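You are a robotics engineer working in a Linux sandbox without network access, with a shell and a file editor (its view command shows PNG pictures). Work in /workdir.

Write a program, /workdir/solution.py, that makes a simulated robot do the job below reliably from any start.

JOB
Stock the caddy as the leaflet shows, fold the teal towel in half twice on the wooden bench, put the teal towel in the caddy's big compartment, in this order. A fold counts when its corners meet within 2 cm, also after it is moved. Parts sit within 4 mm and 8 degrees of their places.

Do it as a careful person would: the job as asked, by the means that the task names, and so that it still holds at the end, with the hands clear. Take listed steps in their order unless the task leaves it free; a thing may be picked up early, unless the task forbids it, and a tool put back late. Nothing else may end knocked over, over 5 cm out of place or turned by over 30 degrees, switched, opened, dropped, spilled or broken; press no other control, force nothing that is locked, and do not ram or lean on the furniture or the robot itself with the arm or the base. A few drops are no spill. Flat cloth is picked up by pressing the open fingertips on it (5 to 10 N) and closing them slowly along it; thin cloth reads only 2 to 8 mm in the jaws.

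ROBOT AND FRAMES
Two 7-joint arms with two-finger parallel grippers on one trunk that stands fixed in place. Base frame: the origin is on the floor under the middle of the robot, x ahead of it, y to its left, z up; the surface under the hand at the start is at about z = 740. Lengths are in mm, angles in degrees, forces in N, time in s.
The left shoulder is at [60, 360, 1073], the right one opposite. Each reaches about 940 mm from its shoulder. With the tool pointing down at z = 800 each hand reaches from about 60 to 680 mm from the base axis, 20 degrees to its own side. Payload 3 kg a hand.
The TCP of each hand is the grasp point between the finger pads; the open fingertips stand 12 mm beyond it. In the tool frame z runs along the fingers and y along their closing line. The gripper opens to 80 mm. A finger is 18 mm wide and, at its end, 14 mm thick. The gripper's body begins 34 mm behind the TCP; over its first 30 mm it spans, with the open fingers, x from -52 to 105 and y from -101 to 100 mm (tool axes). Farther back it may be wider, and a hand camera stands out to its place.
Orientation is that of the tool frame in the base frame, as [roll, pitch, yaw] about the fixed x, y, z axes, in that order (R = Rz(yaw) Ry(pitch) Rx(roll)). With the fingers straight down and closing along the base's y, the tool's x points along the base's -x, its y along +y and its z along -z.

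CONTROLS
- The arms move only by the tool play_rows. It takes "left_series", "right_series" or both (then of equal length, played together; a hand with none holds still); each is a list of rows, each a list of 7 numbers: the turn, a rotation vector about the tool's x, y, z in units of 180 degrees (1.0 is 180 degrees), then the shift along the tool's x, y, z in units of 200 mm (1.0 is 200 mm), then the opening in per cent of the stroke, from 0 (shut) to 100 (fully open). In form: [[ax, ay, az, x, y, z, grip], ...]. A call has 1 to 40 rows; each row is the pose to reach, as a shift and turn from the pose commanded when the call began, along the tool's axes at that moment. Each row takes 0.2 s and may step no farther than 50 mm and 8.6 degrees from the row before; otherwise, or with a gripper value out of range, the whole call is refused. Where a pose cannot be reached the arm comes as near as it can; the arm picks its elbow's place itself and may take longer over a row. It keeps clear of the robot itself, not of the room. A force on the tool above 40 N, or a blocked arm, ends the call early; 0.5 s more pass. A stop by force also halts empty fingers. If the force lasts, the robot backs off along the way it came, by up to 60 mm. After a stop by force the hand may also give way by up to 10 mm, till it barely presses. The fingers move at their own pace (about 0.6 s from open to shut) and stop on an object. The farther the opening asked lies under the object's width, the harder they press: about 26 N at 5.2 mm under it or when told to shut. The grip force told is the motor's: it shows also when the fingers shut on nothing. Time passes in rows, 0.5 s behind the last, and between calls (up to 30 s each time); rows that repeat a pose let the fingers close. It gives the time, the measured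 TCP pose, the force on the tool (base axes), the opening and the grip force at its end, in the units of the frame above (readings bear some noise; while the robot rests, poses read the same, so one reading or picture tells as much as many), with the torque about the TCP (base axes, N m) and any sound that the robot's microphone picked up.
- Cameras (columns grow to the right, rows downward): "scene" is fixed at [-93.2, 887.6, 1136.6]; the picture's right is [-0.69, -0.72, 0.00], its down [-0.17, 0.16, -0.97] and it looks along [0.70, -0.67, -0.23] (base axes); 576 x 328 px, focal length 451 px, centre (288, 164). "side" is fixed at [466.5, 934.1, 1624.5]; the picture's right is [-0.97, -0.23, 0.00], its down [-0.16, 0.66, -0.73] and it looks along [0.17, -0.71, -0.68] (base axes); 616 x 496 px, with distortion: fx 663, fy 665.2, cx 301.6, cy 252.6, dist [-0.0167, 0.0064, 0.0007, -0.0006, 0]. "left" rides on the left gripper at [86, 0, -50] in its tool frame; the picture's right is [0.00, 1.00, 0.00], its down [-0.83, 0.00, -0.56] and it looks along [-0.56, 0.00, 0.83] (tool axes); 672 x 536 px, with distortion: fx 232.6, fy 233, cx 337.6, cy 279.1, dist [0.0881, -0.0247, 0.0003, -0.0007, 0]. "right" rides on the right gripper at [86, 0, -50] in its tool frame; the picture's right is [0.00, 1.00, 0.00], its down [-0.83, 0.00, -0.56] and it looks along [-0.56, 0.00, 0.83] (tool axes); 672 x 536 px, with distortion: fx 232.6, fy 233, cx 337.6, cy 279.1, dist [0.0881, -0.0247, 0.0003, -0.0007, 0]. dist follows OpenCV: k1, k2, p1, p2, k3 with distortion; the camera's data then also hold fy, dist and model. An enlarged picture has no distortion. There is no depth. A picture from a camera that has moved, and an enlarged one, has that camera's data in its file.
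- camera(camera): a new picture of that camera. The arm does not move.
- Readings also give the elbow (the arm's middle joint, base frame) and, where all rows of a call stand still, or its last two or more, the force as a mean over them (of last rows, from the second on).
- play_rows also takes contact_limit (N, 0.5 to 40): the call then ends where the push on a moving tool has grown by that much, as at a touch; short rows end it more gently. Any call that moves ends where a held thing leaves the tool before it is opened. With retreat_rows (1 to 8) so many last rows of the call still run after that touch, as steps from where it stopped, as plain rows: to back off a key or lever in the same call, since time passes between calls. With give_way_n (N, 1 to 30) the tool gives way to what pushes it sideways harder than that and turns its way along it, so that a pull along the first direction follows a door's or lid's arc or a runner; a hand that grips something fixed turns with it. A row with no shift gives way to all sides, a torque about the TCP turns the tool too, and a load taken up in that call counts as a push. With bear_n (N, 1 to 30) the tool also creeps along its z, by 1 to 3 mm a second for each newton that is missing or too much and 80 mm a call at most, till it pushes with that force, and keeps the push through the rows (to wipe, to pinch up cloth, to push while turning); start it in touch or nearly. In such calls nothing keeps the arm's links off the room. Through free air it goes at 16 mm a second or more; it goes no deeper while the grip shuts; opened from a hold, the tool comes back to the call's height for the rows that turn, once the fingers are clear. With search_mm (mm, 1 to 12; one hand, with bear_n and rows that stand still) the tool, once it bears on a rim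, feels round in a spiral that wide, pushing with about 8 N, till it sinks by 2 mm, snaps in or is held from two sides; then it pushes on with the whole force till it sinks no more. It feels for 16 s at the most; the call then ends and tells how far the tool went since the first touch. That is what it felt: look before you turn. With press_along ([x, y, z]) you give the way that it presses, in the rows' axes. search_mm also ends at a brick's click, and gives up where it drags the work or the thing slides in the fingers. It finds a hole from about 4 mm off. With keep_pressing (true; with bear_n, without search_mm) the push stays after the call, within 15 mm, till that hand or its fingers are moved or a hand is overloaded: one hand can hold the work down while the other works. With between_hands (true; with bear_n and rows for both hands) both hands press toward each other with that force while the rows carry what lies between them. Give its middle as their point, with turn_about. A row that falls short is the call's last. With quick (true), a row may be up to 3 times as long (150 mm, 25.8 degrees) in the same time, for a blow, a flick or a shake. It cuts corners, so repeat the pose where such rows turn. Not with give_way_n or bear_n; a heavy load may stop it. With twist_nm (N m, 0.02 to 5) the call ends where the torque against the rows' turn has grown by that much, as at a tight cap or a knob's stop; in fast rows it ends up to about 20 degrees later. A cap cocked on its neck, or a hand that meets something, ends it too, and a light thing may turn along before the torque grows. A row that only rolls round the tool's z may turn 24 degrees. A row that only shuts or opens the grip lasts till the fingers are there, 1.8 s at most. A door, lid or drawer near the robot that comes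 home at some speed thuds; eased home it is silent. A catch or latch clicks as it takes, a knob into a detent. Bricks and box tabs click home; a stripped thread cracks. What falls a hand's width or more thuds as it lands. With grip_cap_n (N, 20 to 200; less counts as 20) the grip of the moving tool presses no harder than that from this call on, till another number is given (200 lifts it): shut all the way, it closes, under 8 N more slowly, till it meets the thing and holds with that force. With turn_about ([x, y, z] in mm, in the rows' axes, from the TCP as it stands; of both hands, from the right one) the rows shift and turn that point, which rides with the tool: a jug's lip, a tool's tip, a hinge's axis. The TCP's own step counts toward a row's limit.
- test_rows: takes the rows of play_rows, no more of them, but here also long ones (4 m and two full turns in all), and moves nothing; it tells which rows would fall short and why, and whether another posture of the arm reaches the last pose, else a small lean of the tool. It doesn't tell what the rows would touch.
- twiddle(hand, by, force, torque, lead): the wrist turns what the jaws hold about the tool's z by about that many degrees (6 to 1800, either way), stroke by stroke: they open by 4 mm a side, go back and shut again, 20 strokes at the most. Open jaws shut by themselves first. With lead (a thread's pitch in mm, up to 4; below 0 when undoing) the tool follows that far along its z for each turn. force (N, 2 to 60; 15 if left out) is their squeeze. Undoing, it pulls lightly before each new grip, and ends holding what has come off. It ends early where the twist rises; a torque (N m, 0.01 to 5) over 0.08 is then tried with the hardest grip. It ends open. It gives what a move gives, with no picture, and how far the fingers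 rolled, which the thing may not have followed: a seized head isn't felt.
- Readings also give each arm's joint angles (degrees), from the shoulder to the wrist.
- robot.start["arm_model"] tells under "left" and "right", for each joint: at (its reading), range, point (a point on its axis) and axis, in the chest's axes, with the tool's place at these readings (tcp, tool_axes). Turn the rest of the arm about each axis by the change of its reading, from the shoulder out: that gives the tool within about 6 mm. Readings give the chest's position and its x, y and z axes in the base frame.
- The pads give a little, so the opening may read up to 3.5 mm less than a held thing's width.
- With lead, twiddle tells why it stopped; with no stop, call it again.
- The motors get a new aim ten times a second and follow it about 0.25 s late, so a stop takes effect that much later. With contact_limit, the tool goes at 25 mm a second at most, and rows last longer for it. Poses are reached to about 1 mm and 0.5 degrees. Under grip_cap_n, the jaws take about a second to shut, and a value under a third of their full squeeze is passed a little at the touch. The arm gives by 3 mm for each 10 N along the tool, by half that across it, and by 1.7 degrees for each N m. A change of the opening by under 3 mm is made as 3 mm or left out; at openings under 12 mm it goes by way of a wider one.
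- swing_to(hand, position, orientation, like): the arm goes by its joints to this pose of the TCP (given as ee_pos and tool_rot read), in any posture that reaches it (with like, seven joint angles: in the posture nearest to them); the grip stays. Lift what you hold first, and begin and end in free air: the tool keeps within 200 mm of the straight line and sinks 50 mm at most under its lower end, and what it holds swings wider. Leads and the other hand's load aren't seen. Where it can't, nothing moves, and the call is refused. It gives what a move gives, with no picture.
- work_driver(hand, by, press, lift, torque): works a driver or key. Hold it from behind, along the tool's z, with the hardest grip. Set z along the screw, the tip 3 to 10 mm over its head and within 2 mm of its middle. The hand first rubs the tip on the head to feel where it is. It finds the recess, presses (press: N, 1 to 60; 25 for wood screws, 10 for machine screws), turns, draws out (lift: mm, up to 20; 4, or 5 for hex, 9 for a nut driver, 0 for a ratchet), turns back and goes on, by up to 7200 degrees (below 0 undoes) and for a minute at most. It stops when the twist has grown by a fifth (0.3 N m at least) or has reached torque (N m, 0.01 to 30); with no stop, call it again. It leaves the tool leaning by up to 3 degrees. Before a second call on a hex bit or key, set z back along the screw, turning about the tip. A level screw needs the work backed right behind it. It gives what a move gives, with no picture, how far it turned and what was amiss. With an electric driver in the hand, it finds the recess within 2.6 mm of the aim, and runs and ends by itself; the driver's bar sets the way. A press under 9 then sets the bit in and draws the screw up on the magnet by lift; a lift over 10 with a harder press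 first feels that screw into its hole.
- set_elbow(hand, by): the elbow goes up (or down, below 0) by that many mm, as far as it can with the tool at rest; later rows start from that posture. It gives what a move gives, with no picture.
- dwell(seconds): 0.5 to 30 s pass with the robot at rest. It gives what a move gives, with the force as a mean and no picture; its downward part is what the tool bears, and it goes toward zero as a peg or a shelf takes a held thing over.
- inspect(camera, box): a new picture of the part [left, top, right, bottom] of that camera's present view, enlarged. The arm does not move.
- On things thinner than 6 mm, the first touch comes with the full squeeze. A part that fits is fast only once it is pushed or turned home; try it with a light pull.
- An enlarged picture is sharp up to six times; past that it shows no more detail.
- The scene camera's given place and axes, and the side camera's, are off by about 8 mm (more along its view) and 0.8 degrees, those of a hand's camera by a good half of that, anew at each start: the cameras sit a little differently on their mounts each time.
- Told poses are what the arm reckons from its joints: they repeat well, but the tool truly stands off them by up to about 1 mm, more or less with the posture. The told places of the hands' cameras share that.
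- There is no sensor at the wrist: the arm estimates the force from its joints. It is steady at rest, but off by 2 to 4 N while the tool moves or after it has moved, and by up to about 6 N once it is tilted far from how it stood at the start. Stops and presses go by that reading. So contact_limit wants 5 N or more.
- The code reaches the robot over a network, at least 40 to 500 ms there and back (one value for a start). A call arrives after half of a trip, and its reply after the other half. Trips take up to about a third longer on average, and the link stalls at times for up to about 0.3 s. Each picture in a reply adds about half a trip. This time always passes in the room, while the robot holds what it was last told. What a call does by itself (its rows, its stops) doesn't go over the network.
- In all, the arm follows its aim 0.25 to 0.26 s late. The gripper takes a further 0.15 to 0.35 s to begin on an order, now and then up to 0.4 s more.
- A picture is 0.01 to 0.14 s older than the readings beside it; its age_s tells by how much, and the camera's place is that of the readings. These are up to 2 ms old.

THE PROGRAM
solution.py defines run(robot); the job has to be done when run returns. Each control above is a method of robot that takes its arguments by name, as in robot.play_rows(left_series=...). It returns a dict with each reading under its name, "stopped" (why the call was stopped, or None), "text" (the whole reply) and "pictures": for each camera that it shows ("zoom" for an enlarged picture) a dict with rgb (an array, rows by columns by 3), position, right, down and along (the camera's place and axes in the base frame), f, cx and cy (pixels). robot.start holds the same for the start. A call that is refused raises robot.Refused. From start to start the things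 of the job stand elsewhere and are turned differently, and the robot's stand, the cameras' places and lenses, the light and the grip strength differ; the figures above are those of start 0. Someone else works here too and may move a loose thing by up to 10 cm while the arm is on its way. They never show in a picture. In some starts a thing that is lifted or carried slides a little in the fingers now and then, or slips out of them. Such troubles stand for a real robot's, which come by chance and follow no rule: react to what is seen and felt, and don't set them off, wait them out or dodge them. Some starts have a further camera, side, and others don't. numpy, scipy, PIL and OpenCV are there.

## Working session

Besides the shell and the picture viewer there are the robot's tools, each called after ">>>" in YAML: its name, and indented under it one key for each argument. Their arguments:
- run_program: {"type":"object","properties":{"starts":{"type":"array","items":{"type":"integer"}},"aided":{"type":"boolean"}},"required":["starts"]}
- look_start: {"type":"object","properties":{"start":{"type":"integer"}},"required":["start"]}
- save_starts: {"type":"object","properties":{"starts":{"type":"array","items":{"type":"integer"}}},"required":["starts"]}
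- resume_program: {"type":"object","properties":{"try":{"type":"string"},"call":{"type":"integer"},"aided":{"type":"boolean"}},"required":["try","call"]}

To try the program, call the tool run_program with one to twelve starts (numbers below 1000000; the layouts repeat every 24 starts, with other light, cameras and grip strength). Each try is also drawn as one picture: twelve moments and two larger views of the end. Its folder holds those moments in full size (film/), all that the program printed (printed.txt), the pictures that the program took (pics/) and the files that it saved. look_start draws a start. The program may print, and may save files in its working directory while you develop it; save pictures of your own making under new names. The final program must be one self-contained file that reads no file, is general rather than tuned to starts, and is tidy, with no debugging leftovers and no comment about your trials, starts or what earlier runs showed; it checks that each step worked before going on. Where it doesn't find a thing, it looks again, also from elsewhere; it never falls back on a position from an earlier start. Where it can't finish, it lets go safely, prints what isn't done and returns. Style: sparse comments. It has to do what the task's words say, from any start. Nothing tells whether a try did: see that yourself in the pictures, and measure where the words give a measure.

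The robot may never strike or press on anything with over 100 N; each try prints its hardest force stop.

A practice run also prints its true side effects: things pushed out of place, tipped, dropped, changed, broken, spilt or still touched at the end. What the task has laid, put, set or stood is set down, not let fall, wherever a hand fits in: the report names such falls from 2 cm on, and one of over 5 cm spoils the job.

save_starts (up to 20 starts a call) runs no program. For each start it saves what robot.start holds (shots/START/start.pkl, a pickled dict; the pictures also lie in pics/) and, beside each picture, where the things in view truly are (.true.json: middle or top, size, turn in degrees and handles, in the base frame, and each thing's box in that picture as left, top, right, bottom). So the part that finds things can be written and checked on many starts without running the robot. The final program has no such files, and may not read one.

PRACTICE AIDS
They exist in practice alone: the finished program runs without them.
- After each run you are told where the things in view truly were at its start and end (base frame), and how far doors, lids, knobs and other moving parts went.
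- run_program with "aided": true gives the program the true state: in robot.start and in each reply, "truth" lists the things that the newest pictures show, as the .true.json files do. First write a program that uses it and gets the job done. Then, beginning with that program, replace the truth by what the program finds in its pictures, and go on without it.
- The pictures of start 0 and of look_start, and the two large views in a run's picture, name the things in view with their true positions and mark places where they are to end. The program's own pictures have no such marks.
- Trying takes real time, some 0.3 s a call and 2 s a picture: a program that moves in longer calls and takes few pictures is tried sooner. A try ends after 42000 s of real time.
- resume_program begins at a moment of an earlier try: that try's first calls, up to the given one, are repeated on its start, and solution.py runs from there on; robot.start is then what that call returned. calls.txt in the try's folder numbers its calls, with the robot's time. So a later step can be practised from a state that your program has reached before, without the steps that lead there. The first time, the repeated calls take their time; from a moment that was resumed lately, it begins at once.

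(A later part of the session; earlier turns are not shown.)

```bash
cd /workdir && cat src/d_find.py
```

```text
# ---------------------------------------------------------------- fitting shapes to pictures

# hue from, hue to, saturation from, saturation to
COLOURS = dict(red=(-10, 9, 125, 255), orange=(14, 33, 130, 255), yellow=(41, 66, 105, 255),
               green=(110, 150, 70, 255), blue=(200, 240, 70, 255), purple=(258, 302, 42, 160),
               pink=(-65, 6, 20, 118))
TONES = dict(red=(1, 0, 0), orange=(1, 0.3, 0), yellow=(1, 1, 0), green=(0, 1, 0), blue=(-0.2, 0.3, 1),
             purple=(0.7, 0.3, 1), pink=(1, 0.7, 0.8))


def showing(view, colour):
    hue, saturation, value = cv2.split(cv2.cvtColor(cv2.GaussianBlur(view.rgb, (0, 0), 0.7), cv2.COLOR_RGB2HSV_FULL))
    first, last, pale, deep = COLOURS[colour]
    fits = (hue * (360 / 256) - first) % 360 <= last - first
    glare = (colour == "pink") & (value > 247) & (saturation < 28)
    return np.maximum(fits & (saturation >= pale) & (saturation <= deep) & (value > 45), 0.5 * glare).astype(np.float32)


def arc(middle, radius, a=(1, 0, 0), b=(0, 1, 0), half=180.0):
    t = np.radians(np.linspace(-half, half, 6 + int(radius * half / 80)))
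    return middle + radius * (np.outer(np.cos(t), a) + np.outer(np.sin(t), b))


def stroke(a, b, step):
    return np.linspace(a, b, 2 + int(dist(a, b) / step))


def shift(way, step, count):
    return np.r_[np.multiply(way, step), 0, 0, 0], count


def swivel(axis, step, count):
    return np.r_[0, 0, 0, np.multiply(axis, step)], count


def marks(edges):
    """An edge is a line and the change of colour toward its left, or None where any change will do."""
    points = np.vstack([line for line, _ in edges])
    ahead = np.vstack([np.gradient(line, axis=0) for line, _ in edges])
    tones = np.vstack([np.tile(np.zeros(3) if tone is None else unit(tone), (len(line), 1)) for line, tone in edges])
    return points, ahead, tones, np.ones(len(points))


def seek(view, edges, pivot, moves):
    """Tries so many steps of each move either way and lays the marks of these edges on the picture's.

    Returns the pivot's new place, the turn about it, and how clearly the edges stand out there."""
    points, ahead, tones, weights = edges
    seen = view.shows(points)
    if seen.sum() < 12:
        return pivot, np.eye(3), 0.0
    points, ahead, tones, weights = points[seen], ahead[seen], tones[seen].astype(np.float32), weights[seen]
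    uv = view.project(points)
    along = view.project(points + 0.1 * ahead) - uv
    along = (along / np.maximum(np.linalg.norm(along, axis=1, keepdims=True), 1e-9)).astype(np.float32)
    steps, counts = np.array([m[0] for m in moves]), [m[1] for m in moves]
    pixels_per_step = np.linalg.norm(steps[0, :3]) * view.f[0] / dist(pivot, view.eye)

    def scores(tries, slopes):
        turns = Rotation.from_rotvec(tries[:, 3:], degrees=True).as_matrix()
        q = view.project((points - pivot) @ turns.transpose(0, 2, 1) + (pivot + tries[:, :3])[:, None])
        du, dv = (cv2.remap(s, q.astype(np.float32), None, cv2.INTER_LINEAR) for s in slopes)
        change = du * along[:, 1:] - dv * along[:, :1]
        size = np.where(tones.any(1), (change * tones).sum(2), np.linalg.norm(change, axis=2))
        return np.sqrt(np.maximum(size, 0)) @ weights

    best = np.zeros(6)
    for scale in (1, 0.45, 0.2, 0.08):
        slopes = view.slopes(max(0.6, 0.4 * scale * pixels_per_step))
        grid = np.stack(np.meshgrid(*[np.arange(-n, n + 1) for n in counts]), -1).reshape(-1, len(moves))
        tries = best + scale * grid @ steps
        best, counts = tries[scores(tries, slopes).argmax()], [2] * len(moves)
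    astray = [np.r_[view.axes[:, :2] @ toward(angle) * 7, 0, 0, 0] for angle in range(0, 360, 30)]
    fit, *others = scores(best + np.array([np.zeros(6), *astray]), slopes)
    return pivot + best[:3], Rotation.from_rotvec(best[3:], degrees=True).as_matrix(), float(fit / max(np.median(others), 1e-6))


# ---------------------------------------------------------------- the bench

def bench_corner(view, rough=None):
    """The near right corner of the bench top, or None."""
    if rough is None:
        red, _, blue = cv2.split(cv2.GaussianBlur(view.rgb.astype(np.float32), (0, 0), 1.5))
        wood = ((red > 80) & (red - blue > 0.08 * (red + blue))).astype(np.float32)
        plan = Plan((300, -900), (900, -100), 3.0)
        line = plan.outline(plan.draw(view, wood, BENCH_Z) > 0.5)
        if line is None or cv2.contourArea(line.astype(np.float32)) < 30000:
            return None
        rough = np.percentile(line, 5, axis=0)
    corner = at(rough, BENCH_Z)
    edges = [(stroke(corner + (0, 5, 0), corner + (0, 330, 0), 5)[::-1], (1, 0.7, 0.3)),
             (stroke(corner + (5, 0, 0), corner + (330, 0, 0), 5), (1, 0.7, 0.3))]
    corner, _, clarity = seek(view, marks(edges), corner, [shift((1, 0, 0), 2, 8), shift((0, 1, 0), 2, 8)])
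    return corner[:2] if clarity > 1.5 else None


# ---------------------------------------------------------------- the caddy

# along the caddy, across it, height of the top, inner and outer radius
SOCKETS = dict(red=(-45, 107, 785, 7.1, 11.5), yellow=(0, 107, 785, 7.1, 11.5), green=(45, 107, 785, 7.1, 11.5),
               blue=(-108, 107, 785, 19, 23), orange=(108, 107, 785, 19, 23),
               purple=(108, 20, 762, 22, 26), pink=(108, -76, 762, 22, 26))
WALLS = [((-143.7, -133.6), (143.7, -133.6)), ((143.7, -133.6), (143.7, 133.6)), ((143.7, 133.6), (-143.7, 133.6)),
         ((-143.7, 133.6), (-143.7, -133.6)), ((-143.7, 77.8), (143.7, 77.8)), ((73.6, -133.6), (73.6, 77.8))]
FLOOR_Z, WALL_Z, FUNNEL = 744.0, 774.0, 2.0


class Caddy:
    def __init__(self, xy, yaw):
        self.xy, self.yaw = np.array(xy[:2], float), float(yaw)

    def point(self, along, across, z):
        return at(self.xy + along * toward(self.yaw) + across * toward(self.yaw + 90), z)

    def socket(self, colour):
        return self.point(*SOCKETS[colour][:3])

    def mouth(self, colour):
        inner, outer = SOCKETS[colour][3:]
        return [(arc(self.socket(colour) - FUNNEL * UP, inner)[::-1], TONES[colour]),
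                (arc(self.socket(colour), outer), TONES[colour])]

    def walls(self, aside=0.0):
        return [stroke(*[self.point(*(end + aside * leftward(unit(np.subtract(b, a)))), WALL_Z) for end in (a, b)], 11)
                for a, b in WALLS]

    def fitted(self, view, step=1.5, count=4):
        edges = [edge for colour in SOCKETS for edge in self.mouth(colour)]
        edges += [(line, (-1, -1, -1)) for line in self.walls(1.25)]
        edges += [(line, None if i < 4 else (1, 1, 1)) for i, line in enumerate(self.walls(-1.25))]
        moves = [shift((1, 0, 0), step, count), shift((0, 1, 0), step, count), swivel(UP, step / 2.2, count)]
        middle, turn, clarity = seek(view, marks(edges), self.point(0, 0, WALL_Z), moves)
        return Caddy(middle, self.yaw + heading(turn[:, 0])), clarity

    def aim(self, view, colour, taken):
        """A socket's mouth as a near view shows it, from its own rim and those of its free neighbours."""
        near = [c for c in SOCKETS if c not in taken and dist(self.socket(c), self.socket(colour)) < 100]
        edges = [edge for c in near + [colour] for edge in self.mouth(c)]
        moves = [shift(way, 0.8, 3) for way in np.eye(3)] + [swivel(UP, 0.4, 2)]
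        middle, _, clarity = seek(view, marks(edges), self.socket(colour), moves)
        return middle, clarity


def spot_caddy(view):
    """Where the sockets' colours make the caddy's pattern, or None."""
    plan = Plan((350, -550), (1200, 700), 3.0)
    signs = {}
    for colour, (_, _, z, _, radius) in SOCKETS.items():
        share = cv2.GaussianBlur(plan.draw(view, showing(view, colour), z - 4), (0, 0), radius / 4)
        signs[colour] = np.sqrt(np.maximum(share, 0))
    best = 0, None
    for yaw in range(0, 360, 3):
        offsets = {c: np.round(Caddy((0, 0), yaw).socket(c)[:2] / plan.pitch).astype(int) for c in SOCKETS}
        votes = sum(np.roll(signs[c], -offsets[c], (0, 1)) for c in SOCKETS)
        peak = np.unravel_index(votes.argmax(), votes.shape)
        if votes[peak] > best[0]:
            best = votes[peak], Caddy(plan.xy[peak], yaw)
    note("caddy votes", best[0])
    return best[1].fitted(view, 2.5, 6)[0] if best[0] > 3 else None


def socket_marks(view, caddy, step):
    rough = caddy.fitted(view, step, 5)[0]
    moves = [shift((1, 0, 0), step / 2, 5), shift((0, 1, 0), step / 2, 5)]
    fits = {c: seek(view, marks(rough.mouth(c)), rough.socket(c), moves) for c in SOCKETS if view.shows(rough.socket(c), 25)}
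    return [(view, colour, view.project(middle)) for colour, (middle, _, clarity) in fits.items() if clarity > 1.5]


def find_mount(views, caddy):
    """The camera's mounting error that makes all views agree on the sockets, and their usual miss in pixels."""
    usual = np.array([5, 5, 5, 0.5, 0.5, 0.5])

    def misses(x):
        for view in views:
            view.remount(x[:6] * usual)
        guess = Caddy(x[6:8], x[8])
        return np.concatenate([view.project(guess.socket(colour)) - uv for view, colour, uv in found] + [0.2 * x[:6]])

    x = np.r_[np.zeros(6), caddy.xy, caddy.yaw]
    for step in (2.5, 1.0):
        found = [mark for view in views for mark in socket_marks(view, Caddy(x[6:8], x[8]), step)]
        if len(found) < 4 * len(views):
            return np.zeros(6), caddy, np.inf
        for scale in (3.0, 0.4):
            x = least_squares(misses, x, loss="cauchy", f_scale=scale).x
        miss = float(np.percentile(np.abs(misses(x)), 85))
    note("marks", len(found))
    return x[:6] * usual, Caddy(x[6:8], x[8]), miss


# ---------------------------------------------------------------- brushes, bottles and jars

@dataclass
class Kind:
    """A round part; heights count along its axis from the end that goes into the socket."""
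    name: str
    profile: list   # height, radius
    sides: list     # radius, from, to
    rims: list      # radius, height, facing up (1) or down (-1), brighter above (1) or below (-1)
    painted: list   # radius, from, to
    held_at: float
    width: float
    opening: float


BRUSH = Kind("brush", [(0, 4.7), (2, 6.25), (102, 6.25), (103, 7.5), (108, 8.3)],
             [(6.25, 4, 101), (8.3, 107, 121), (10.5, 135, 148), (5, 154, 154)],
             [(4.7, 0, -1, 0), (6.25, 102, 0, -1), (8.5, 121, 0, 1)], [(6.25, 4, 98)], 79, 12.5, 24)
BOTTLE = Kind("bottle", [(0, 16), (2, 17.8), (83, 17.8), (94, 11), (106, 11), (107, 7.5), (122, 7.5)],
              [(17.8, 2, 83), (11, 95, 106), (7.5, 107, 122)],
              [(17.8, 0, -1, 0), (17.8, 80, 0, 0), (11, 93, 0, 0), (11, 106, 1, 0), (7.5, 122, 1, 0)],
              [(17.8, 34, 44), (16, 85, 88)], 102, 22, 38)
JAR = Kind("jar", [(0, 19.5), (2, 20.7), (36, 20.7), (37, 22), (48, 22)],
           [(20.7, 2, 35), (22, 37, 48)], [(20.7, 0, -1, 0), (22, 36, 0, 0), (22, 48, 1, 0)],
           [(22, 38, 46)], 43, 44, 56)
KINDS = dict(red=BRUSH, yellow=BRUSH, green=BRUSH, blue=BOTTLE, orange=BOTTLE, purple=JAR, pink=JAR)


class Part:
    def __init__(self, colour, foot, axis=UP):
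        self.colour, self.kind = colour, KINDS[colour]
        self.foot, self.axis = np.array(foot, float), unit(axis)
        self.upright = self.axis[2] > 0.7

    def point(self, height):
        return self.foot + height * self.axis

    def lines(self, eye):
        off = eye - self.foot
        level = off @ self.axis
        a = unit(off - level * self.axis)
        b = np.cross(self.axis, a)
        half = lambda radius: np.arccos(min(radius / max(off @ a, 1e-6), 1))
        lines = [arc(self.point(h), r, a, b, 180 if facing * (level - h) > 0 else np.degrees(half(r)) + 1)
                 for r, h, facing, _ in self.kind.rims]
        for r, low, high in self.kind.sides:
            if high > low and off @ a > 1.3 * r:
                for side in (1, -1):
                    out = r * (a * np.cos(half(r)) + side * b * np.sin(half(r)))
                    lines.append(stroke(self.point(low) + out, self.point(high) + out, 3))
        return lines

    def fitted(self, view, moves):
        pivot = self.point(self.kind.held_at)
        tones = [sign * (np.array(TONES[self.colour]) + 0.3) if sign else None for *_, sign in self.kind.rims]
        middle, turn, clarity = seek(view, marks(list(zip_longest(self.lines(view.eye), tones))), pivot, moves)
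        return self.carried(To(pivot, np.eye(3)), To(middle, turn)), clarity

    def settled(self, view, step=1.5, count=5):
        """Fitted as something that rests on a level surface."""
        moves = [shift((1, 0, 0), step, count), shift((0, 1, 0), step, count)]
        return self.fitted(view, moves + [swivel(UP, step, 4)] * (not self.upright))

    def carried(self, start, end):
        turn = end.R @ start.R.T
        return Part(self.colour, end.p + turn @ (self.foot - start.p), turn @ self.axis)

    def ferrule_ahead(self, view):
        """This brush, or the same handle the other way round, whichever ends in the black ferrule."""
        ways = self, Part(self.colour, self.point(102), -self.axis)
        return min(ways, key=lambda way: view.sample(view.rgb, stroke(way.point(107), way.point(116), 2)[None]).mean())

    def paint(self, view, mask, feet):
        """For each of these places of the foot, how well the part's colour fills its shape and stops beside it."""
        sight = unit(feet.mean(0) - view.eye)
        b = unit(np.cross(self.axis, sight))
        a = np.cross(self.axis, b)
        spots = [(h, r) for r, low, high in self.kind.painted for h in np.linspace(low, high, 2 + int(high - low) // 9)]
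        inner = [h * self.axis + r * (k * b + np.sqrt(1 - k * k) * a) for h, r in spots for k in (-0.7, 0, 0.7)]
        outer = [h * self.axis + (r + 5) * k * b for h, r in spots for k in (-1, 1)]
        if self.kind is JAR and sight @ self.axis < -0.3:
            inner, outer = np.vstack([inner, arc(48 * self.axis, 16, a, b)[::6]]), arc(48 * self.axis, 28, -a, b, 100)
        inner, outer = (view.sample(mask, feet[:, None] + np.array(points)) for points in (inner, outer))
        return inner.mean(1) - (outer > 0.6).mean(1)

    def likeness(self, view, mask=None):
        return float(self.paint(view, showing(view, self.colour) if mask is None else mask, self.foot[None])[0])

    def cloud(self):
        a = unit(np.cross(self.axis, (0.6, 0.8, 0.01)))
        b = np.cross(self.axis, a)
        widest = lambda height: max(r for r, _, high in self.kind.sides if high >= height)
        return np.vstack([arc(self.point(h), widest(h) if self.upright else r, a, b)[::3]
                          for r, low, high in self.kind.sides for h in np.arange(high, max(low, 25) - 1, -14)])


class Held:
    """A part in the jaws, with the edges that it showed when they closed; all in the tool's axes."""

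    def __init__(self, part, view, pose, width):
        view, self.width = self.bare(view, pose, width), width
        part = part.carried(pose, TOOL)
        centred = Part(part.colour, part.foot * (1, 0, 1), part.axis * (1, 0, 1))
        self.part = centred.fitted(view, [shift((0, 1, 0), 0.5, 2)])[0]
        self.edges = self.imprint(view)

    @staticmethod
    def bare(view, pose, width):
        view = view.seen_from(pose)
        for box in finger_boxes(width):
            view.cover(box[:3] + CUBE * (box[3:] + 1))
        return view

    def imprint(self, view):
        part = self.part
        heights, radii = np.array(part.kind.profile).T
        du, dv = view.slopes(1.2)
        strongest = (du * du + dv * dv).argmax(2)[..., None]
        slope = np.concatenate([np.take_along_axis(s, strongest, 2) for s in (du, dv)], 2)
        v, u = np.nonzero(cv2.Canny(*cv2.split((slope * 64).astype(np.int16)), 130, 260, L2gradient=True))
        rays = view.rays(np.column_stack([u, v]))
        ahead = np.abs(rays[:, 1]) < 0.45
        u, v = u[ahead], v[ahead]
        along = view.eye + rays[ahead, None] * np.arange(40, 190, 0.5)[:, None]
        h = (along - part.foot) @ part.axis
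        gap = np.linalg.norm(along - part.foot - h[..., None] * part.axis, axis=2) - np.interp(h, heights, radii)
        gap = np.maximum(gap, np.maximum(-h, h - heights[-1]))
        keep = np.flatnonzero(gap.min(1) < 1.8)
        keep = keep[::len(keep) // 700 + 1]
        u, v, gap = u[keep], v[keep], gap[keep]
        normal = slope[v, u] / np.linalg.norm(slope[v, u], axis=1, keepdims=True)
        tones = du[v, u] * normal[:, :1] + dv[v, u] * normal[:, 1:]
        tones *= ((gap.min(1) < -1.8) / np.linalg.norm(tones, axis=1))[:, None]
        lengthwise = np.abs(normal[:, 0]) > 0.7
        weights = np.where(lengthwise, lengthwise.mean(), 1 - lengthwise.mean()) ** -0.6
        return along[keep, np.maximum(gap, 0).argmin(1)], normal[:, ::-1] * (-1, 1) @ view.axes[:, :2].T, tones, weights

    def follow(self, view, pose):
        """The part as it sits now, in the base frame: it may have slid or swung between the pads."""
        view = self.bare(view, pose, self.width)
        pivot = self.edges[0].mean(0)
        sight = unit((pivot - view.eye) * (1, 0, 1))
        moves = [shift(np.cross(sight, (0, 1, 0)), 1.2, 15), shift(sight, 2.5, 7), swivel((0, 1, 0), 2.5, 8)]
        middle, turn, clarity = seek(view, self.edges, pivot, moves)
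        part = self.part.carried(To(pivot, np.eye(3)), To(middle, turn))
        note("follow", part.foot - self.part.foot, "swing", np.degrees(np.cross(self.part.axis, part.axis)[1]), "clar", clarity * 10)
        dump(held=self.part.carried(TOOL, pose), fine=part.carried(TOOL, pose), view=view, now=pose, edges=self.edges)
        if dist(part.foot, self.part.foot) < 2 and part.axis @ self.part.axis > 0.999:
            part = self.part
        return part.carried(TOOL, pose)


def spot_part(view, colour, caddy, plan):
    """The likeliest place of a loose part in this view, standing or lying, or None."""
    mask = showing(view, colour)
    socket = np.vstack([arc(at(caddy.socket(colour), z), SOCKETS[colour][4] + 7) for z in (FLOOR_Z, SOCKETS[colour][2])])
    if view.shows(socket, -150).all():
        cv2.fillConvexPoly(mask, cv2.convexHull(view.project(socket).astype(np.int32)), 0)
    kind = KINDS[colour]
    radius, low, high = kind.painted[-1]
    poses = [(UP, FLOOR_Z - (kind is BOTTLE))] * (kind is not BRUSH)
    poses += [(at(toward(a), 0), BENCH_Z + max(kind.sides[0][0] + 2, 18)) for a in range(0, 360, 10)]
    near = cv2.dilate(mask, np.ones((5, 5), np.uint8))
    standing, lying = [], []
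    for axis, z in poses:
        middle = axis * (low + high) / 2
        spots = plan.xy[plan.draw(view, near, z + middle[2]) > 0.7]
        spots = spots[::len(spots) // 1500 + 1]
        feet = np.column_stack([spots - middle[:2], np.full(len(spots), z)])
        if len(feet):
            scores = Part(colour, feet[0], axis).paint(view, mask, feet)
            for _ in range(3 if axis[2] else 1):
                best = scores.argmax()
                (standing if axis[2] else lying).append((scores[best], Part(colour, feet[best], axis)))
                scores[np.linalg.norm(feet - feet[best], axis=1) < 12] = -1
    lying = sorted(lying, key=lambda f: -f[0])[:3]
    if kind is BRUSH:
        lying = [(score, part.ferrule_ahead(view)) for score, part in lying]
    fits = [part.settled(view, 2.0) for score, part in standing + lying if score > 0.4]
    fits = [(clarity + part.likeness(view, mask) + 0.4 * part.upright, part) for part, clarity in fits]
    score, part = max(fits, key=lambda f: f[0], default=(0, None))
    note("spotted", colour, score * 10)
    return part if score > 2.25 else None
```

```bash
cd /workdir && cat src/e_room.py src/f_stock.py dev.py build.sh q16.py
```

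```text
# ---------------------------------------------------------------- room for the hand

# middle and half size of the boxes that make up the hand, in the tool's axes
HAND_BOXES = np.array([(0, 0, -73, 25, 101, 37), (-40, 0, -66, 12, 18, 19), (91, 0, -66, 18, 18, 18),
                       (50, 0, -85, 30, 8, 16), (0, 0, -200, 44, 44, 90), (0, 65, -130, 35, 30, 20)], float)
FINGER_BOXES = np.array([(0, 7, 3, 9, 7, 9), (0, 10, -12, 10, 8, 6), (0, 14, -27, 12, 9, 9)], float)
CUBE = np.array([(x, y, z) for x in (-1, 1) for y in (-1, 1) for z in (-1, 1)])
AMPLE = 14.0


def finger_boxes(opening):
    finger = FINGER_BOXES + (0, opening / 2, 0, 0, 0, 0)
    return np.vstack([finger, finger * (1, -1, 1, 1, 1, 1)])


def clearance(hand, p, R, joint, opening, cloud):
    """How near the hand, and the forearm that ends at `joint`, come to these points or to the bench."""
    boxes = np.vstack([HAND_BOXES, finger_boxes(opening)])
    beyond = np.abs(((cloud - p) @ R)[:, None] - boxes[:, :3]) - boxes[:, 3:]
    hand_gap = (np.linalg.norm(np.maximum(beyond, 0), axis=2) + np.minimum(beyond.max(2), 0)).min()
    bench_gap = (p[2] + HAND_BOXES[:, :3] @ R[2] - HAND_BOXES[:, 3:] @ np.abs(R[2])).min() - FLOOR_Z - 3
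    arm = unit(SHOULDER[hand] - joint)
    nearest = joint + np.outer(np.clip((cloud - joint) @ arm, 0, 400), arm)
    return min(hand_gap, bench_gap, np.linalg.norm(cloud - nearest, axis=1).min() - 65, joint[2] - 65 - FLOOR_Z)


def backing(R):
    """A hand that comes from the side backs off before it rises."""
    return -32 * R[:, 2] * (R[2, 2] > -0.55)


def merit(hand, p, R, opening, cloud):
    """The lesser of room and ease, up to what is ample; below 0 where the pose won't do."""
    ease, joint = posture(hand, p, R)
    if ease < -3:
        return -99.0
    shifts = [share * backing(R) for share in (0, 0.5, 1)] if backing(R).any() else [0]
    return min(ease, AMPLE - 2, *[clearance(hand, p + s, R, joint + s, opening, cloud) for s in shifts]) + ease / 7


def poses_at(hand, point, tilt, opening, cloud, offset=np.zeros(3)):
    """The hand's poses with this tilt that bring `offset` (tool's axes) to a point, with their merits, the best first."""
    near = cloud[np.linalg.norm(cloud - point, axis=1) < np.where(cloud[:, 2] > 800, 450, 240)]
    near = near if len(near) else cloud
    poses = [To(point - R @ offset, R) for R in (tool(bearing(hand, point) + turn, tilt) for turn in range(-180, 180, 9))]
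    rated = [(merit(hand, pose.p, pose.R, opening, near), pose) for pose in poses if slack(hand, pose.p, pose.R) > -15]
    return sorted([r for r in rated if r[0] > -2], key=lambda r: -r[0])


class Room:
    """What is known to stand on the bench."""

    def __init__(self, corner, caddy):
        self.corner, self.caddy, self.parts = corner, caddy, {}
        self.leaflet = np.array([at(caddy.xy + (205 + 0.58 * z, y), BENCH_Z + z)
                                 for z in range(0, 270, 24) for y in range(-216, 217, 24)])
        self.plan = Plan(corner + 5, (caddy.xy[0] + 260, corner[1] + 1235), 3.0)
        self.stocked = []

    def seated(self, colour):
        return Part(colour, at(self.caddy.socket(colour), FLOOR_Z))

    def cloud(self, without=None):
        sockets = [arc(self.caddy.socket(c), SOCKETS[c][4])[::3] for c in SOCKETS]
        parts = [self.seated(c) if c in self.stocked else self.parts[c] for c in {*self.parts, *self.stocked} - {without}]
        return np.vstack([self.leaflet, *self.caddy.walls(), *sockets, *[part.cloud() for part in parts]])


# ---------------------------------------------------------------- stocking

LEAFLET_STEPS = (("red", "yellow", "green"), ("blue", "orange"), ("purple", "pink"))
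PARKED = {LEFT: To((400, 560, 1050), tool(0)), RIGHT: To((400, -560, 1050), tool(0))}
OVER_ALL_Z = 912.0
OTHER = {LEFT: RIGHT, RIGHT: LEFT}


def tilts_for(part):
    if part.upright:
        return 0, 15, -15, 30, -30, 42, -42, 52, -52
    return (62,) if part.kind is BRUSH else (62, -62)


def in_tool(colour, tilt):
    """A part as it lies in the jaws, where this tilt of the hand stands it upright."""
    axis = tool(0, tilt)[2]
    return Part(colour, -KINDS[colour].held_at * axis, axis)


def placings(hand, room, part, foot):
    """Poses from which to let go of a part (told in the tool's axes) at its place, the best first."""
    cloud, found = room.cloud(part.colour), []
    tilt = np.degrees(np.arctan2(-part.axis[0], -part.axis[2]))
    for early in (0, 5, 10):
        poses = poses_at(hand, foot + early * UP, tilt, part.kind.opening, cloud, part.foot)
        found += [(score - early / 4 - abs(tilt) / 40, pose) for score, pose in poses]
        if poses and poses[0][0] > AMPLE - 4:
            break
    return sorted(found, key=lambda f: -f[0])


def graspings(hand, room, part, tilt):
    p = part.point(part.kind.held_at)
    if part.upright:
        return poses_at(hand, p, tilt, part.kind.opening, room.cloud(part.colour))
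    R = tool(heading(part.axis), tilt - 90) if tilt > 0 else tool(heading(-part.axis), tilt + 90)
    return [(AMPLE, To(p + 4.5 * UP, R))] * int(slack(hand, p, R) > 0)


def stocking_order(caddy):
    """The leaflet's steps; within a step, the farthest socket first."""
    return [c for step in LEAFLET_STEPS for c in sorted(step, key=lambda c: -dist(caddy.socket(c), SHOULDER[LEFT]))]


def outlook(room, caddy):
    """The merit of the hardest placing if the caddy stood there."""
    trial, worst = Room(room.corner, room.caddy), AMPLE
    trial.caddy, trial.parts = caddy, room.parts
    for colour in stocking_order(caddy):
        best, foot = -9.0, trial.seated(colour).foot
        hands = (LEFT,) if KINDS[colour] is BRUSH else (LEFT, RIGHT)
        for hand, tilt in [(h, t) for h in hands for t in tilts_for(room.parts[colour])]:
            if best < min(worst, 6):
                best = max([best] + [score for score, _ in placings(hand, trial, in_tool(colour, tilt), foot)[:1]])
        worst = min(worst, best)
        trial.stocked.append(colour)
    return worst


def leeway(pose):
    return [To(pose.p - 8 * UP), To(pose.p + backing(pose.R)), To(pose.p + 60 * UP)]


def transfer(hands, room, hand, part, foot, to_beat=-9):
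    """The merit and the grasp of the best way to a place that the arm can go, or None."""
    options = []
    for tilt in tilts_for(part):
        places = placings(hand, room, in_tool(part.colour, tilt), foot)
        grasps = graspings(hand, room, part, tilt) if places else []
        options += [(min(g + 2, p) + g / 20, grasp, place) for g, grasp in grasps[:6:2] for p, place in places[:14]]
    options = [option for option in options if option[0] > to_beat]
    if options:
        make_way(hands, hand)
    height, refused = OVER_ALL_Z + part.kind.held_at, []
    for score, grasp, place in sorted(options, key=lambda o: -o[0]):
        if len(refused) > 25:
            break
        if grasp in refused or place in refused:
            continue
        there = route(hand, hands.now(hand), grasp, height)
        if not hands.can(hand, there):
            refused.append(grasp)
        elif not hands.can(hand, there + route(hand, grasp, place, height) + leeway(place)):
            refused.append(place)
        else:
            note("transfer", hand, part.colour, score, "refused", len(refused), "grasp", yaw_and_tilt(hand, grasp.p, grasp.R), "place", yaw_and_tilt(hand, place.p, place.R), place.p[2] - foot[2] - part.kind.held_at)
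            return score, grasp
    return None


def make_way(hands, hand):
    other = OTHER[hand]
    if dist(hands.p(other), PARKED[other].p) > 30:
        hands.travel(other, PARKED[other], 1020)


def find_caddy(hands, hand, near):
    for far, turn, tilt in ((330, 0, -15), (400, 30, 0), (400, -30, 0)):
        hands.travel(hand, viewpoint(hand, at(near, WALL_Z), far, turn, tilt, 1020), 1020)
        view = hands.look(hand)
        caddy = spot_caddy(view)
        if caddy is not None:
            caddy, clarity = caddy.fitted(view)
            if clarity > 1.5:
                return caddy
    raise Failed("the caddy is not to be seen")


def find_parts(hands, room, wanted):
    """Looks over the bench till these parts are found, and notes all loose ones on the way."""
    make_way(hands, LEFT)
    missing = set(wanted)
    for offset, turn in (((70, 310), 0), ((90, 420), -30), ((40, 250), 40), ((0, 20), 0), ((-90, 170), -40), ((0, -230), 0)):
        hands.travel(LEFT, viewpoint(LEFT, at(room.caddy.xy + offset, 760), 350, turn, -15, 1000), 1000)
        hands.set_grip(LEFT, OPEN)
        view = hands.look(LEFT)
        for colour in set(KINDS) - set(room.stocked):
            part = spot_part(view, colour, room.caddy, room.plan)
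            if part is not None:
                room.parts[colour] = part
                missing.discard(colour)
        if not missing:
            return
    raise Failed("not found: " + ", ".join(f"the {c} {KINDS[c].name}" for c in missing))


def pick(hands, hand, part, grasp):
    """Closes the fingers on a part; returns it as held, or None."""
    kind = part.kind
    hands.travel(hand, To(grasp.p + 80 * UP, grasp.R, kind.opening), OVER_ALL_Z + kind.held_at)
    view = hands.look(hand)
    seen, clarity = part.settled(view, 2.0)
    if kind is BRUSH:
        lower = Part(part.colour, part.foot + (part.foot - view.eye) * 0.06, part.axis)
        lower, sure = lower.settled(view, 2.0)
        note("lower", lower.foot, sure * 10)
        if sure > clarity + 0.15:
            seen, clarity = lower, sure
    note("before grasp", seen.foot, seen.foot - part.foot, "clarity", clarity * 10, "like", seen.likeness(view) * 10)
    if clarity < 1.35 or seen.likeness(view) < 0.45:
        return None
    p = grasp.p + seen.point(kind.held_at) - part.point(kind.held_at)
    R = grasp.R if part.upright else about("z", heading(seen.axis) - heading(part.axis)) @ grasp.R
    hands.go(hand, To(p + 32 * UP, R), step=25)
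    path = [To(p)] if part.upright else [To(p + 6 * UP), *[To(grip=kind.width + 1)] * 3, To(p)]
    hands.go(hand, *path, step=10, contact_limit=8)
    if hands.p(hand)[2] < p[2] + 7 and abs(hands.set_grip(hand, 0) - kind.width + 1) < 4:
        note("holds", hands.width(hand), hands.p(hand) - p)
        return Held(seen, hands.look(hand), hands.now(hand), hands.width(hand))
    note("MISSED", hands.width(hand), hands.p(hand) - p)
    let_go(hands, hand, kind)
    return None


def let_go(hands, hand, kind):
    hands.set_grip(hand, kind.opening)
    now = hands.now(hand)
    hands.go(hand, To(now.p + backing(now.R) * (now.R[2, 0] < 0)), step=12)
    hands.go(hand, To(hands.p(hand) + 70 * UP), step=20)


def holding(hands, hand, kind):
    return hands.width(hand) > min(kind.width, 16) - 5


def hover(hands, room, hand, part, foot, height, shunned):
    """Brings the held part upright to a height over its place; returns how early it is to be let go, or None."""
    now = hands.now(hand)
    near = dist(part.foot[:2], foot[:2]) < 45
    options = [(score - near * turn_between(now.R, pose.R) / 9, pose)
               for score, pose in placings(hand, room, part.carried(now, TOOL), foot)
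               if all(turn_between(pose.R, R) > 12 for R in shunned)]
    for _, place in sorted(options, key=lambda o: -o[0])[:12]:
        lowered = part.carried(now, place).foot[2] - foot[2]
        end = To(place.p + (height - lowered) * UP, place.R)
        short = near and turn_between(now.R, place.R) < 25
        path = [end] if short else route(hand, now, end, OVER_ALL_Z + part.kind.held_at)
        if hands.can(hand, path + leeway(place)):
            note("hover", yaw_and_tilt(hand, place.p, place.R), "early", lowered, "merit", _)
            return None if hands.go(hand, *path, step=15 if short else 36) else lowered
    return None


def lower(hands, hand, part, mouth, depth):
    """Lowers the held part's foot through a mouth; returns how deep it got and whether it met anything."""
    p = hands.p(hand) + mouth - part.foot
    hands.go(hand, To(p + 10 * UP), step=10)
    met = hands.go(hand, To(p - depth * UP), step=5, contact_limit=7)
    note("sunk", p[2] - hands.p(hand)[2], "of", depth, hands.read[hand + "_ft_force"], hands.read[hand + "_joint angles"])
    return p[2] - hands.p(hand)[2], met


def put_in(hands, room, hand, held):
    """Lowers the held part into its socket; tells whether it is in."""
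    colour, kind = held.part.colour, held.part.kind
    depth = SOCKETS[colour][2] - FLOOR_Z
    part, early, shunned, nudges = held.part.carried(TOOL, hands.now(hand)), None, [], [0, 0, 3, -3]
    for _ in range(8):
        if early is None:
            early = hover(hands, room, hand, part, room.seated(colour).foot, depth + 28, shunned)
        if early is None or not nudges or not holding(hands, hand, kind):
            return False
        view, now = hands.look(hand), hands.now(hand)
        part = held.follow(view, now)
        caddy = room.caddy.fitted(view)[0]
        mouth, sure = caddy.aim(view, colour, room.stocked)
        note("caddy", caddy.xy - room.caddy.xy, caddy.yaw - room.caddy.yaw, "aim", mouth - caddy.socket(colour), sure * 10, "miss", mouth - part.foot)
        if sure < 1.6:
            room.caddy, early = find_caddy(hands, hand, room.caddy.xy), None
            part = part.carried(now, hands.now(hand))
            continue
        room.caddy = caddy
        if part.axis[2] < np.cos(np.radians(3)):
            early = hover(hands, room, hand, part, room.seated(colour).foot, depth + 28, shunned)
            part = part.carried(now, hands.now(hand))
            if early is None:
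                return False
        mouth = at(mouth + nudges.pop(0) * np.cross(hands.R(hand)[:, 1], UP), FLOOR_Z + depth)
        sunk, met = lower(hands, hand, part, mouth, depth - early - 1)
        if sunk > max(depth - 19, 5.5) and holding(hands, hand, kind):
            part = held.follow(hands.look(hand), hands.now(hand))
            note("verify", part.point(sunk) - mouth)
            if dist(part.point(sunk)[:2], mouth[:2]) < 9:
                return True
        now = hands.now(hand)
        part = held.part.carried(TOOL, now)
        hands.go(hand, To(now.p + (sunk + 28) * UP), step=10)
        if not met and sunk < depth - early - 4:
            shunned.append(now.R)
            part, early = part.carried(now, hands.now(hand)), None
    return False


def put_down(hands, room, hand, held, foot):
    """Stands the held part on a level place; tells whether it got there."""
    part = held.part.carried(TOOL, hands.now(hand))
    for height in (45, 25):
        if hover(hands, room, hand, part, foot, height, []) is None or not holding(hands, hand, part.kind):
            return False
        now = hands.now(hand)
        part = held.follow(hands.look(hand), now)
        if part.axis[2] > np.cos(np.radians(4)):
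            break
    lower(hands, hand, part.carried(now, hands.now(hand)), foot, 4)
    return True


def in_place(view, room, colour):
    seated = room.seated(colour)
    seen, clarity = seated.settled(view, 1.0)
    note("in place?", colour, seen.foot - seated.foot, clarity * 10, seen.likeness(view) * 10)
    return seen.likeness(view) > 0.35 and dist(seen.foot, seated.foot) < (9 if seen.kind is BRUSH else 4)


def relay_spot(room):
    """The place in the big compartment that both hands reach most easily."""
    spots = [room.caddy.point(u, v, FLOOR_Z) for u in (-80, -35, 10) for v in (-75, -28, 15)]
    return min(spots, key=lambda p: max(dist(p, shoulder) for shoulder in SHOULDER.values()))


def choose_move(hands, room, part):
    """Which hand takes the part where: (hand, grasp, a place on the way or None for the socket)."""
    foot = room.seated(part.colour).foot
    left = transfer(hands, room, LEFT, part, foot)
    to_beat = -2 if left is None else left[0] + 2
    if to_beat < 4 and part.upright:
        right = transfer(hands, room, RIGHT, part, foot, to_beat)
        if right is not None:
            return RIGHT, right[1], None
        spot = relay_spot(room)
        if transfer(hands, room, RIGHT, Part(part.colour, spot), foot, to_beat) is not None:
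            relay = transfer(hands, room, LEFT, part, spot)
            if relay is not None:
                return LEFT, relay[1], spot
    if left is None:
        raise Failed(f"no way to bring the {part.colour} {part.kind.name} to its socket")
    return LEFT, left[1], None


def put_back(hands, hand, kind, grasp):
    if not hands.go(hand, *route(hand, hands.now(hand), To(grasp.p + 25 * UP, grasp.R), OVER_ALL_Z + kind.held_at), step=30):
        hands.go(hand, To(grasp.p + 4 * UP * (kind is BRUSH)), step=5, contact_limit=6)
        let_go(hands, hand, kind)
    elif holding(hands, hand, kind):
        raise Failed(f"the {kind.name} can't be put back")


def seat(hands, room, colour):
    for _ in range(6):
        part = room.parts[colour]
        hand, grasp, stop = choose_move(hands, room, part)
        make_way(hands, hand)
        held = pick(hands, hand, part, grasp)
        grasp = hands.now(hand)
        if held is not None and stop is not None and put_down(hands, room, hand, held, stop):
            let_go(hands, hand, part.kind)
            room.parts[colour] = Part(colour, stop)
            continue
        if held is not None and stop is None and put_in(hands, room, hand, held):
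            let_go(hands, hand, part.kind)
            hands.travel(hand, viewpoint(hand, room.caddy.socket(colour), 270, 0, -15), OVER_ALL_Z + 60)
            view = hands.look(hand)
            room.caddy = room.caddy.fitted(view)[0]
            if in_place(view, room, colour):
                room.stocked.append(colour)
                return note("STOCKED", colour, hands.read[hand + "_joint angles"])
        elif held is not None and holding(hands, hand, part.kind):
            put_back(hands, hand, part.kind, grasp)
        make_way(hands, LEFT)
        room.caddy = find_caddy(hands, LEFT, room.caddy.xy)
        find_parts(hands, room, [colour])
    raise Failed(f"the {colour} {KINDS[colour].name} is not in its socket")


def draw_caddy_near(hands, room):
    """Pulls the caddy a little toward the robot by its wall, where its far sockets are out of reach."""
    caddy = room.caddy
    outlooks = {pull: outlook(room, Caddy(caddy.xy - (pull, 0), caddy.yaw)) for pull in (0, 20, 36)}
    pull = min(p for p, score in outlooks.items() if score > min(max(outlooks.values()) - 1, 3))
    note("outlooks", list(outlooks.values()), "pull", pull)
    if not pull:
        return
    holds = [(caddy.point(-143.7, v, 766), 90) for v in (-80, -28, 25)] + [(caddy.point(u, -133.6, 766), 0) for u in (-90, -35, 20)]
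    holds += [(caddy.point(73.6, -28, 766), 90)]
    poses = [To(p, tool(caddy.yaw + way + flip, tilt), 18) for p, way in holds for flip in (0, 180) for tilt in (0, 15, -15, -30, -42)]
    cloud = room.cloud()
    for pose in sorted(poses, key=lambda w: -merit(LEFT, w.p, w.R, 18, cloud) - 2 * -w.R[2, 2])[:8]:
        end = To(pose.p - (pull, 0, 0))
        if merit(LEFT, pose.p, pose.R, 18, cloud) > 0 and hands.can(LEFT, route(LEFT, hands.now(LEFT), pose, CLEAR_Z) + [end]):
            hands.travel(LEFT, To(pose.p + 60 * UP, pose.R, 18))
            seen, clarity = caddy.fitted(hands.look(LEFT))
            if clarity > 1.5 and dist(seen.xy, caddy.xy) < 4 and not hands.go(LEFT, pose, step=10, contact_limit=8):
                hands.set_grip(LEFT, 0)
                hands.go(LEFT, end, To(), step=6)
                hands.set_grip(LEFT, 18)
            hands.go(LEFT, To(hands.p(LEFT) + 60 * UP), step=15)
            break
    room.caddy = find_caddy(hands, LEFT, caddy.xy)


def stock_caddy(hands, room):
    find_parts(hands, room, KINDS)
    draw_caddy_near(hands, room)
    for colour in stocking_order(room.caddy):
        seat(hands, room, colour)


def get_bearings(hands):
    """Finds the bench and the caddy, and trues both hand cameras on the caddy's sockets."""
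    hands.move({RIGHT: [To((560, -380, 1080), tool(0, -10), OPEN)], LEFT: [To((600, 170, 1090), tool(0), OPEN)]})
    bench_view = hands.look(RIGHT)
    caddy = spot_caddy(hands.look(LEFT)) or find_caddy(hands, LEFT, (740, 50))
    for hand in (RIGHT, LEFT):
        make_way(hands, hand)
        for _ in range(3):
            views = []
            for turn, tilt, far in ((-55, -10, 280), (0, -15, 260), (55, -10, 280), (0, 15, 400)):
                hands.travel(hand, viewpoint(hand, caddy.point(15, 25, WALL_Z), far, turn, tilt))
                views.append(hands.look(hand))
            hands.mount[hand], seen, miss = find_mount(views, caddy)
            note("mount", hands.mount[hand], miss * 100)
            if miss < 0.6:
                caddy = seen
                break
            hands.mount[hand] = np.zeros(6)
            caddy = find_caddy(hands, hand, caddy.xy)
        else:
            raise Failed("the caddy's sockets are not clearly seen")
    bench_view.remount(hands.mount[RIGHT])
    return Room(bench_corner(bench_view), caddy)


# ---------------------------------------------------------------- DEV ONLY
import time as _time
_LOG = open("log.txt", "w")
def _fmt(w):
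    if isinstance(w, (np.ndarray, list, tuple)):
        try:
            a = np.array(w, float)
            return str(np.round(a, 1 if np.abs(a).max() < 100 else 0).tolist()).replace(".0,", ",").replace(".0]", "]").replace(" ", "")
        except Exception:
            return str(w)
    return "%.1f" % w if isinstance(w, (float, np.floating)) else str(w)
class Spy:
    me = None
    def __init__(s, robot):
        s._r = robot; s.start = robot.start; s.Refused = robot.Refused; s.n = 0; s.t = robot.start.get("t", 0)
        s.truth = {t["name"]: t for t in robot.start.get("truth", [])}; Spy.me = s
    def __getattr__(s, k):
        f = getattr(s._r, k)
        def call(**kw):
            r = f(**kw); s.n += 1; s.t = r.get("t", s.t)
            if k in ("camera", "inspect"):
                for t in r.get("truth", []):
                    s.truth[t["name"]] = t
                    if t["name"] == "teal towel" and DEV_TOWEL:
                        note("  TRUTH", kw["camera"], t["own_corners"], "top", t["top_z"], "open", str(t["lies_open"]))
            return r
        return call
DEV_TOWEL = True
def note(*words):
    s = Spy.me
    print("%3d %5.1f" % (s.n, s.t) if s else "", *map(_fmt, words), file=_LOG, flush=True)

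def dump(**kw):
    import pickle
    s = Spy.me; t = s.truth.get(kw["held"].colour + " " + kw["held"].kind.name); c = {"brush": 77, "bottle": 61, "jar": 24}[kw["held"].kind.name]; note("  TRUE tilt", t["tilt"], "err prior", (kw["held"].point(c) - t["centre"]) @ kw["now"].R, "fit", (kw["fine"].point(c) - t["centre"]) @ kw["now"].R, np.degrees(np.arccos(kw["fine"].axis[2])))
    out = {k: ([vars(x) for x in v] if isinstance(v, list) else {a: b for a, b in vars(v).items() if a != "kind"} if hasattr(v, "__dict__") else v) for k, v in kw.items()}
    pickle.dump((out, t), open("jaws%03d.pkl" % s.n, "wb"))
#!/bin/bash
# build.sh [probe.py] : src + dev + probe -> solution.py ; build.sh final : src only
if [ "$1" = final ]; then cat src/*.py > solution.py; else cat src/*.py dev.py $1 > solution.py; fi
python3 -m py_compile solution.py
DEV_TOWEL=False
def run(robot):
    robot = Spy(robot); h = Hands(robot)
    try:
        room = get_bearings(h)
        stock_caddy(h, room)
    except Failed as e:
        note("FAILED", e); print("FAILED", e)
    h.travel(LEFT, PARKED[LEFT], 1020)
```

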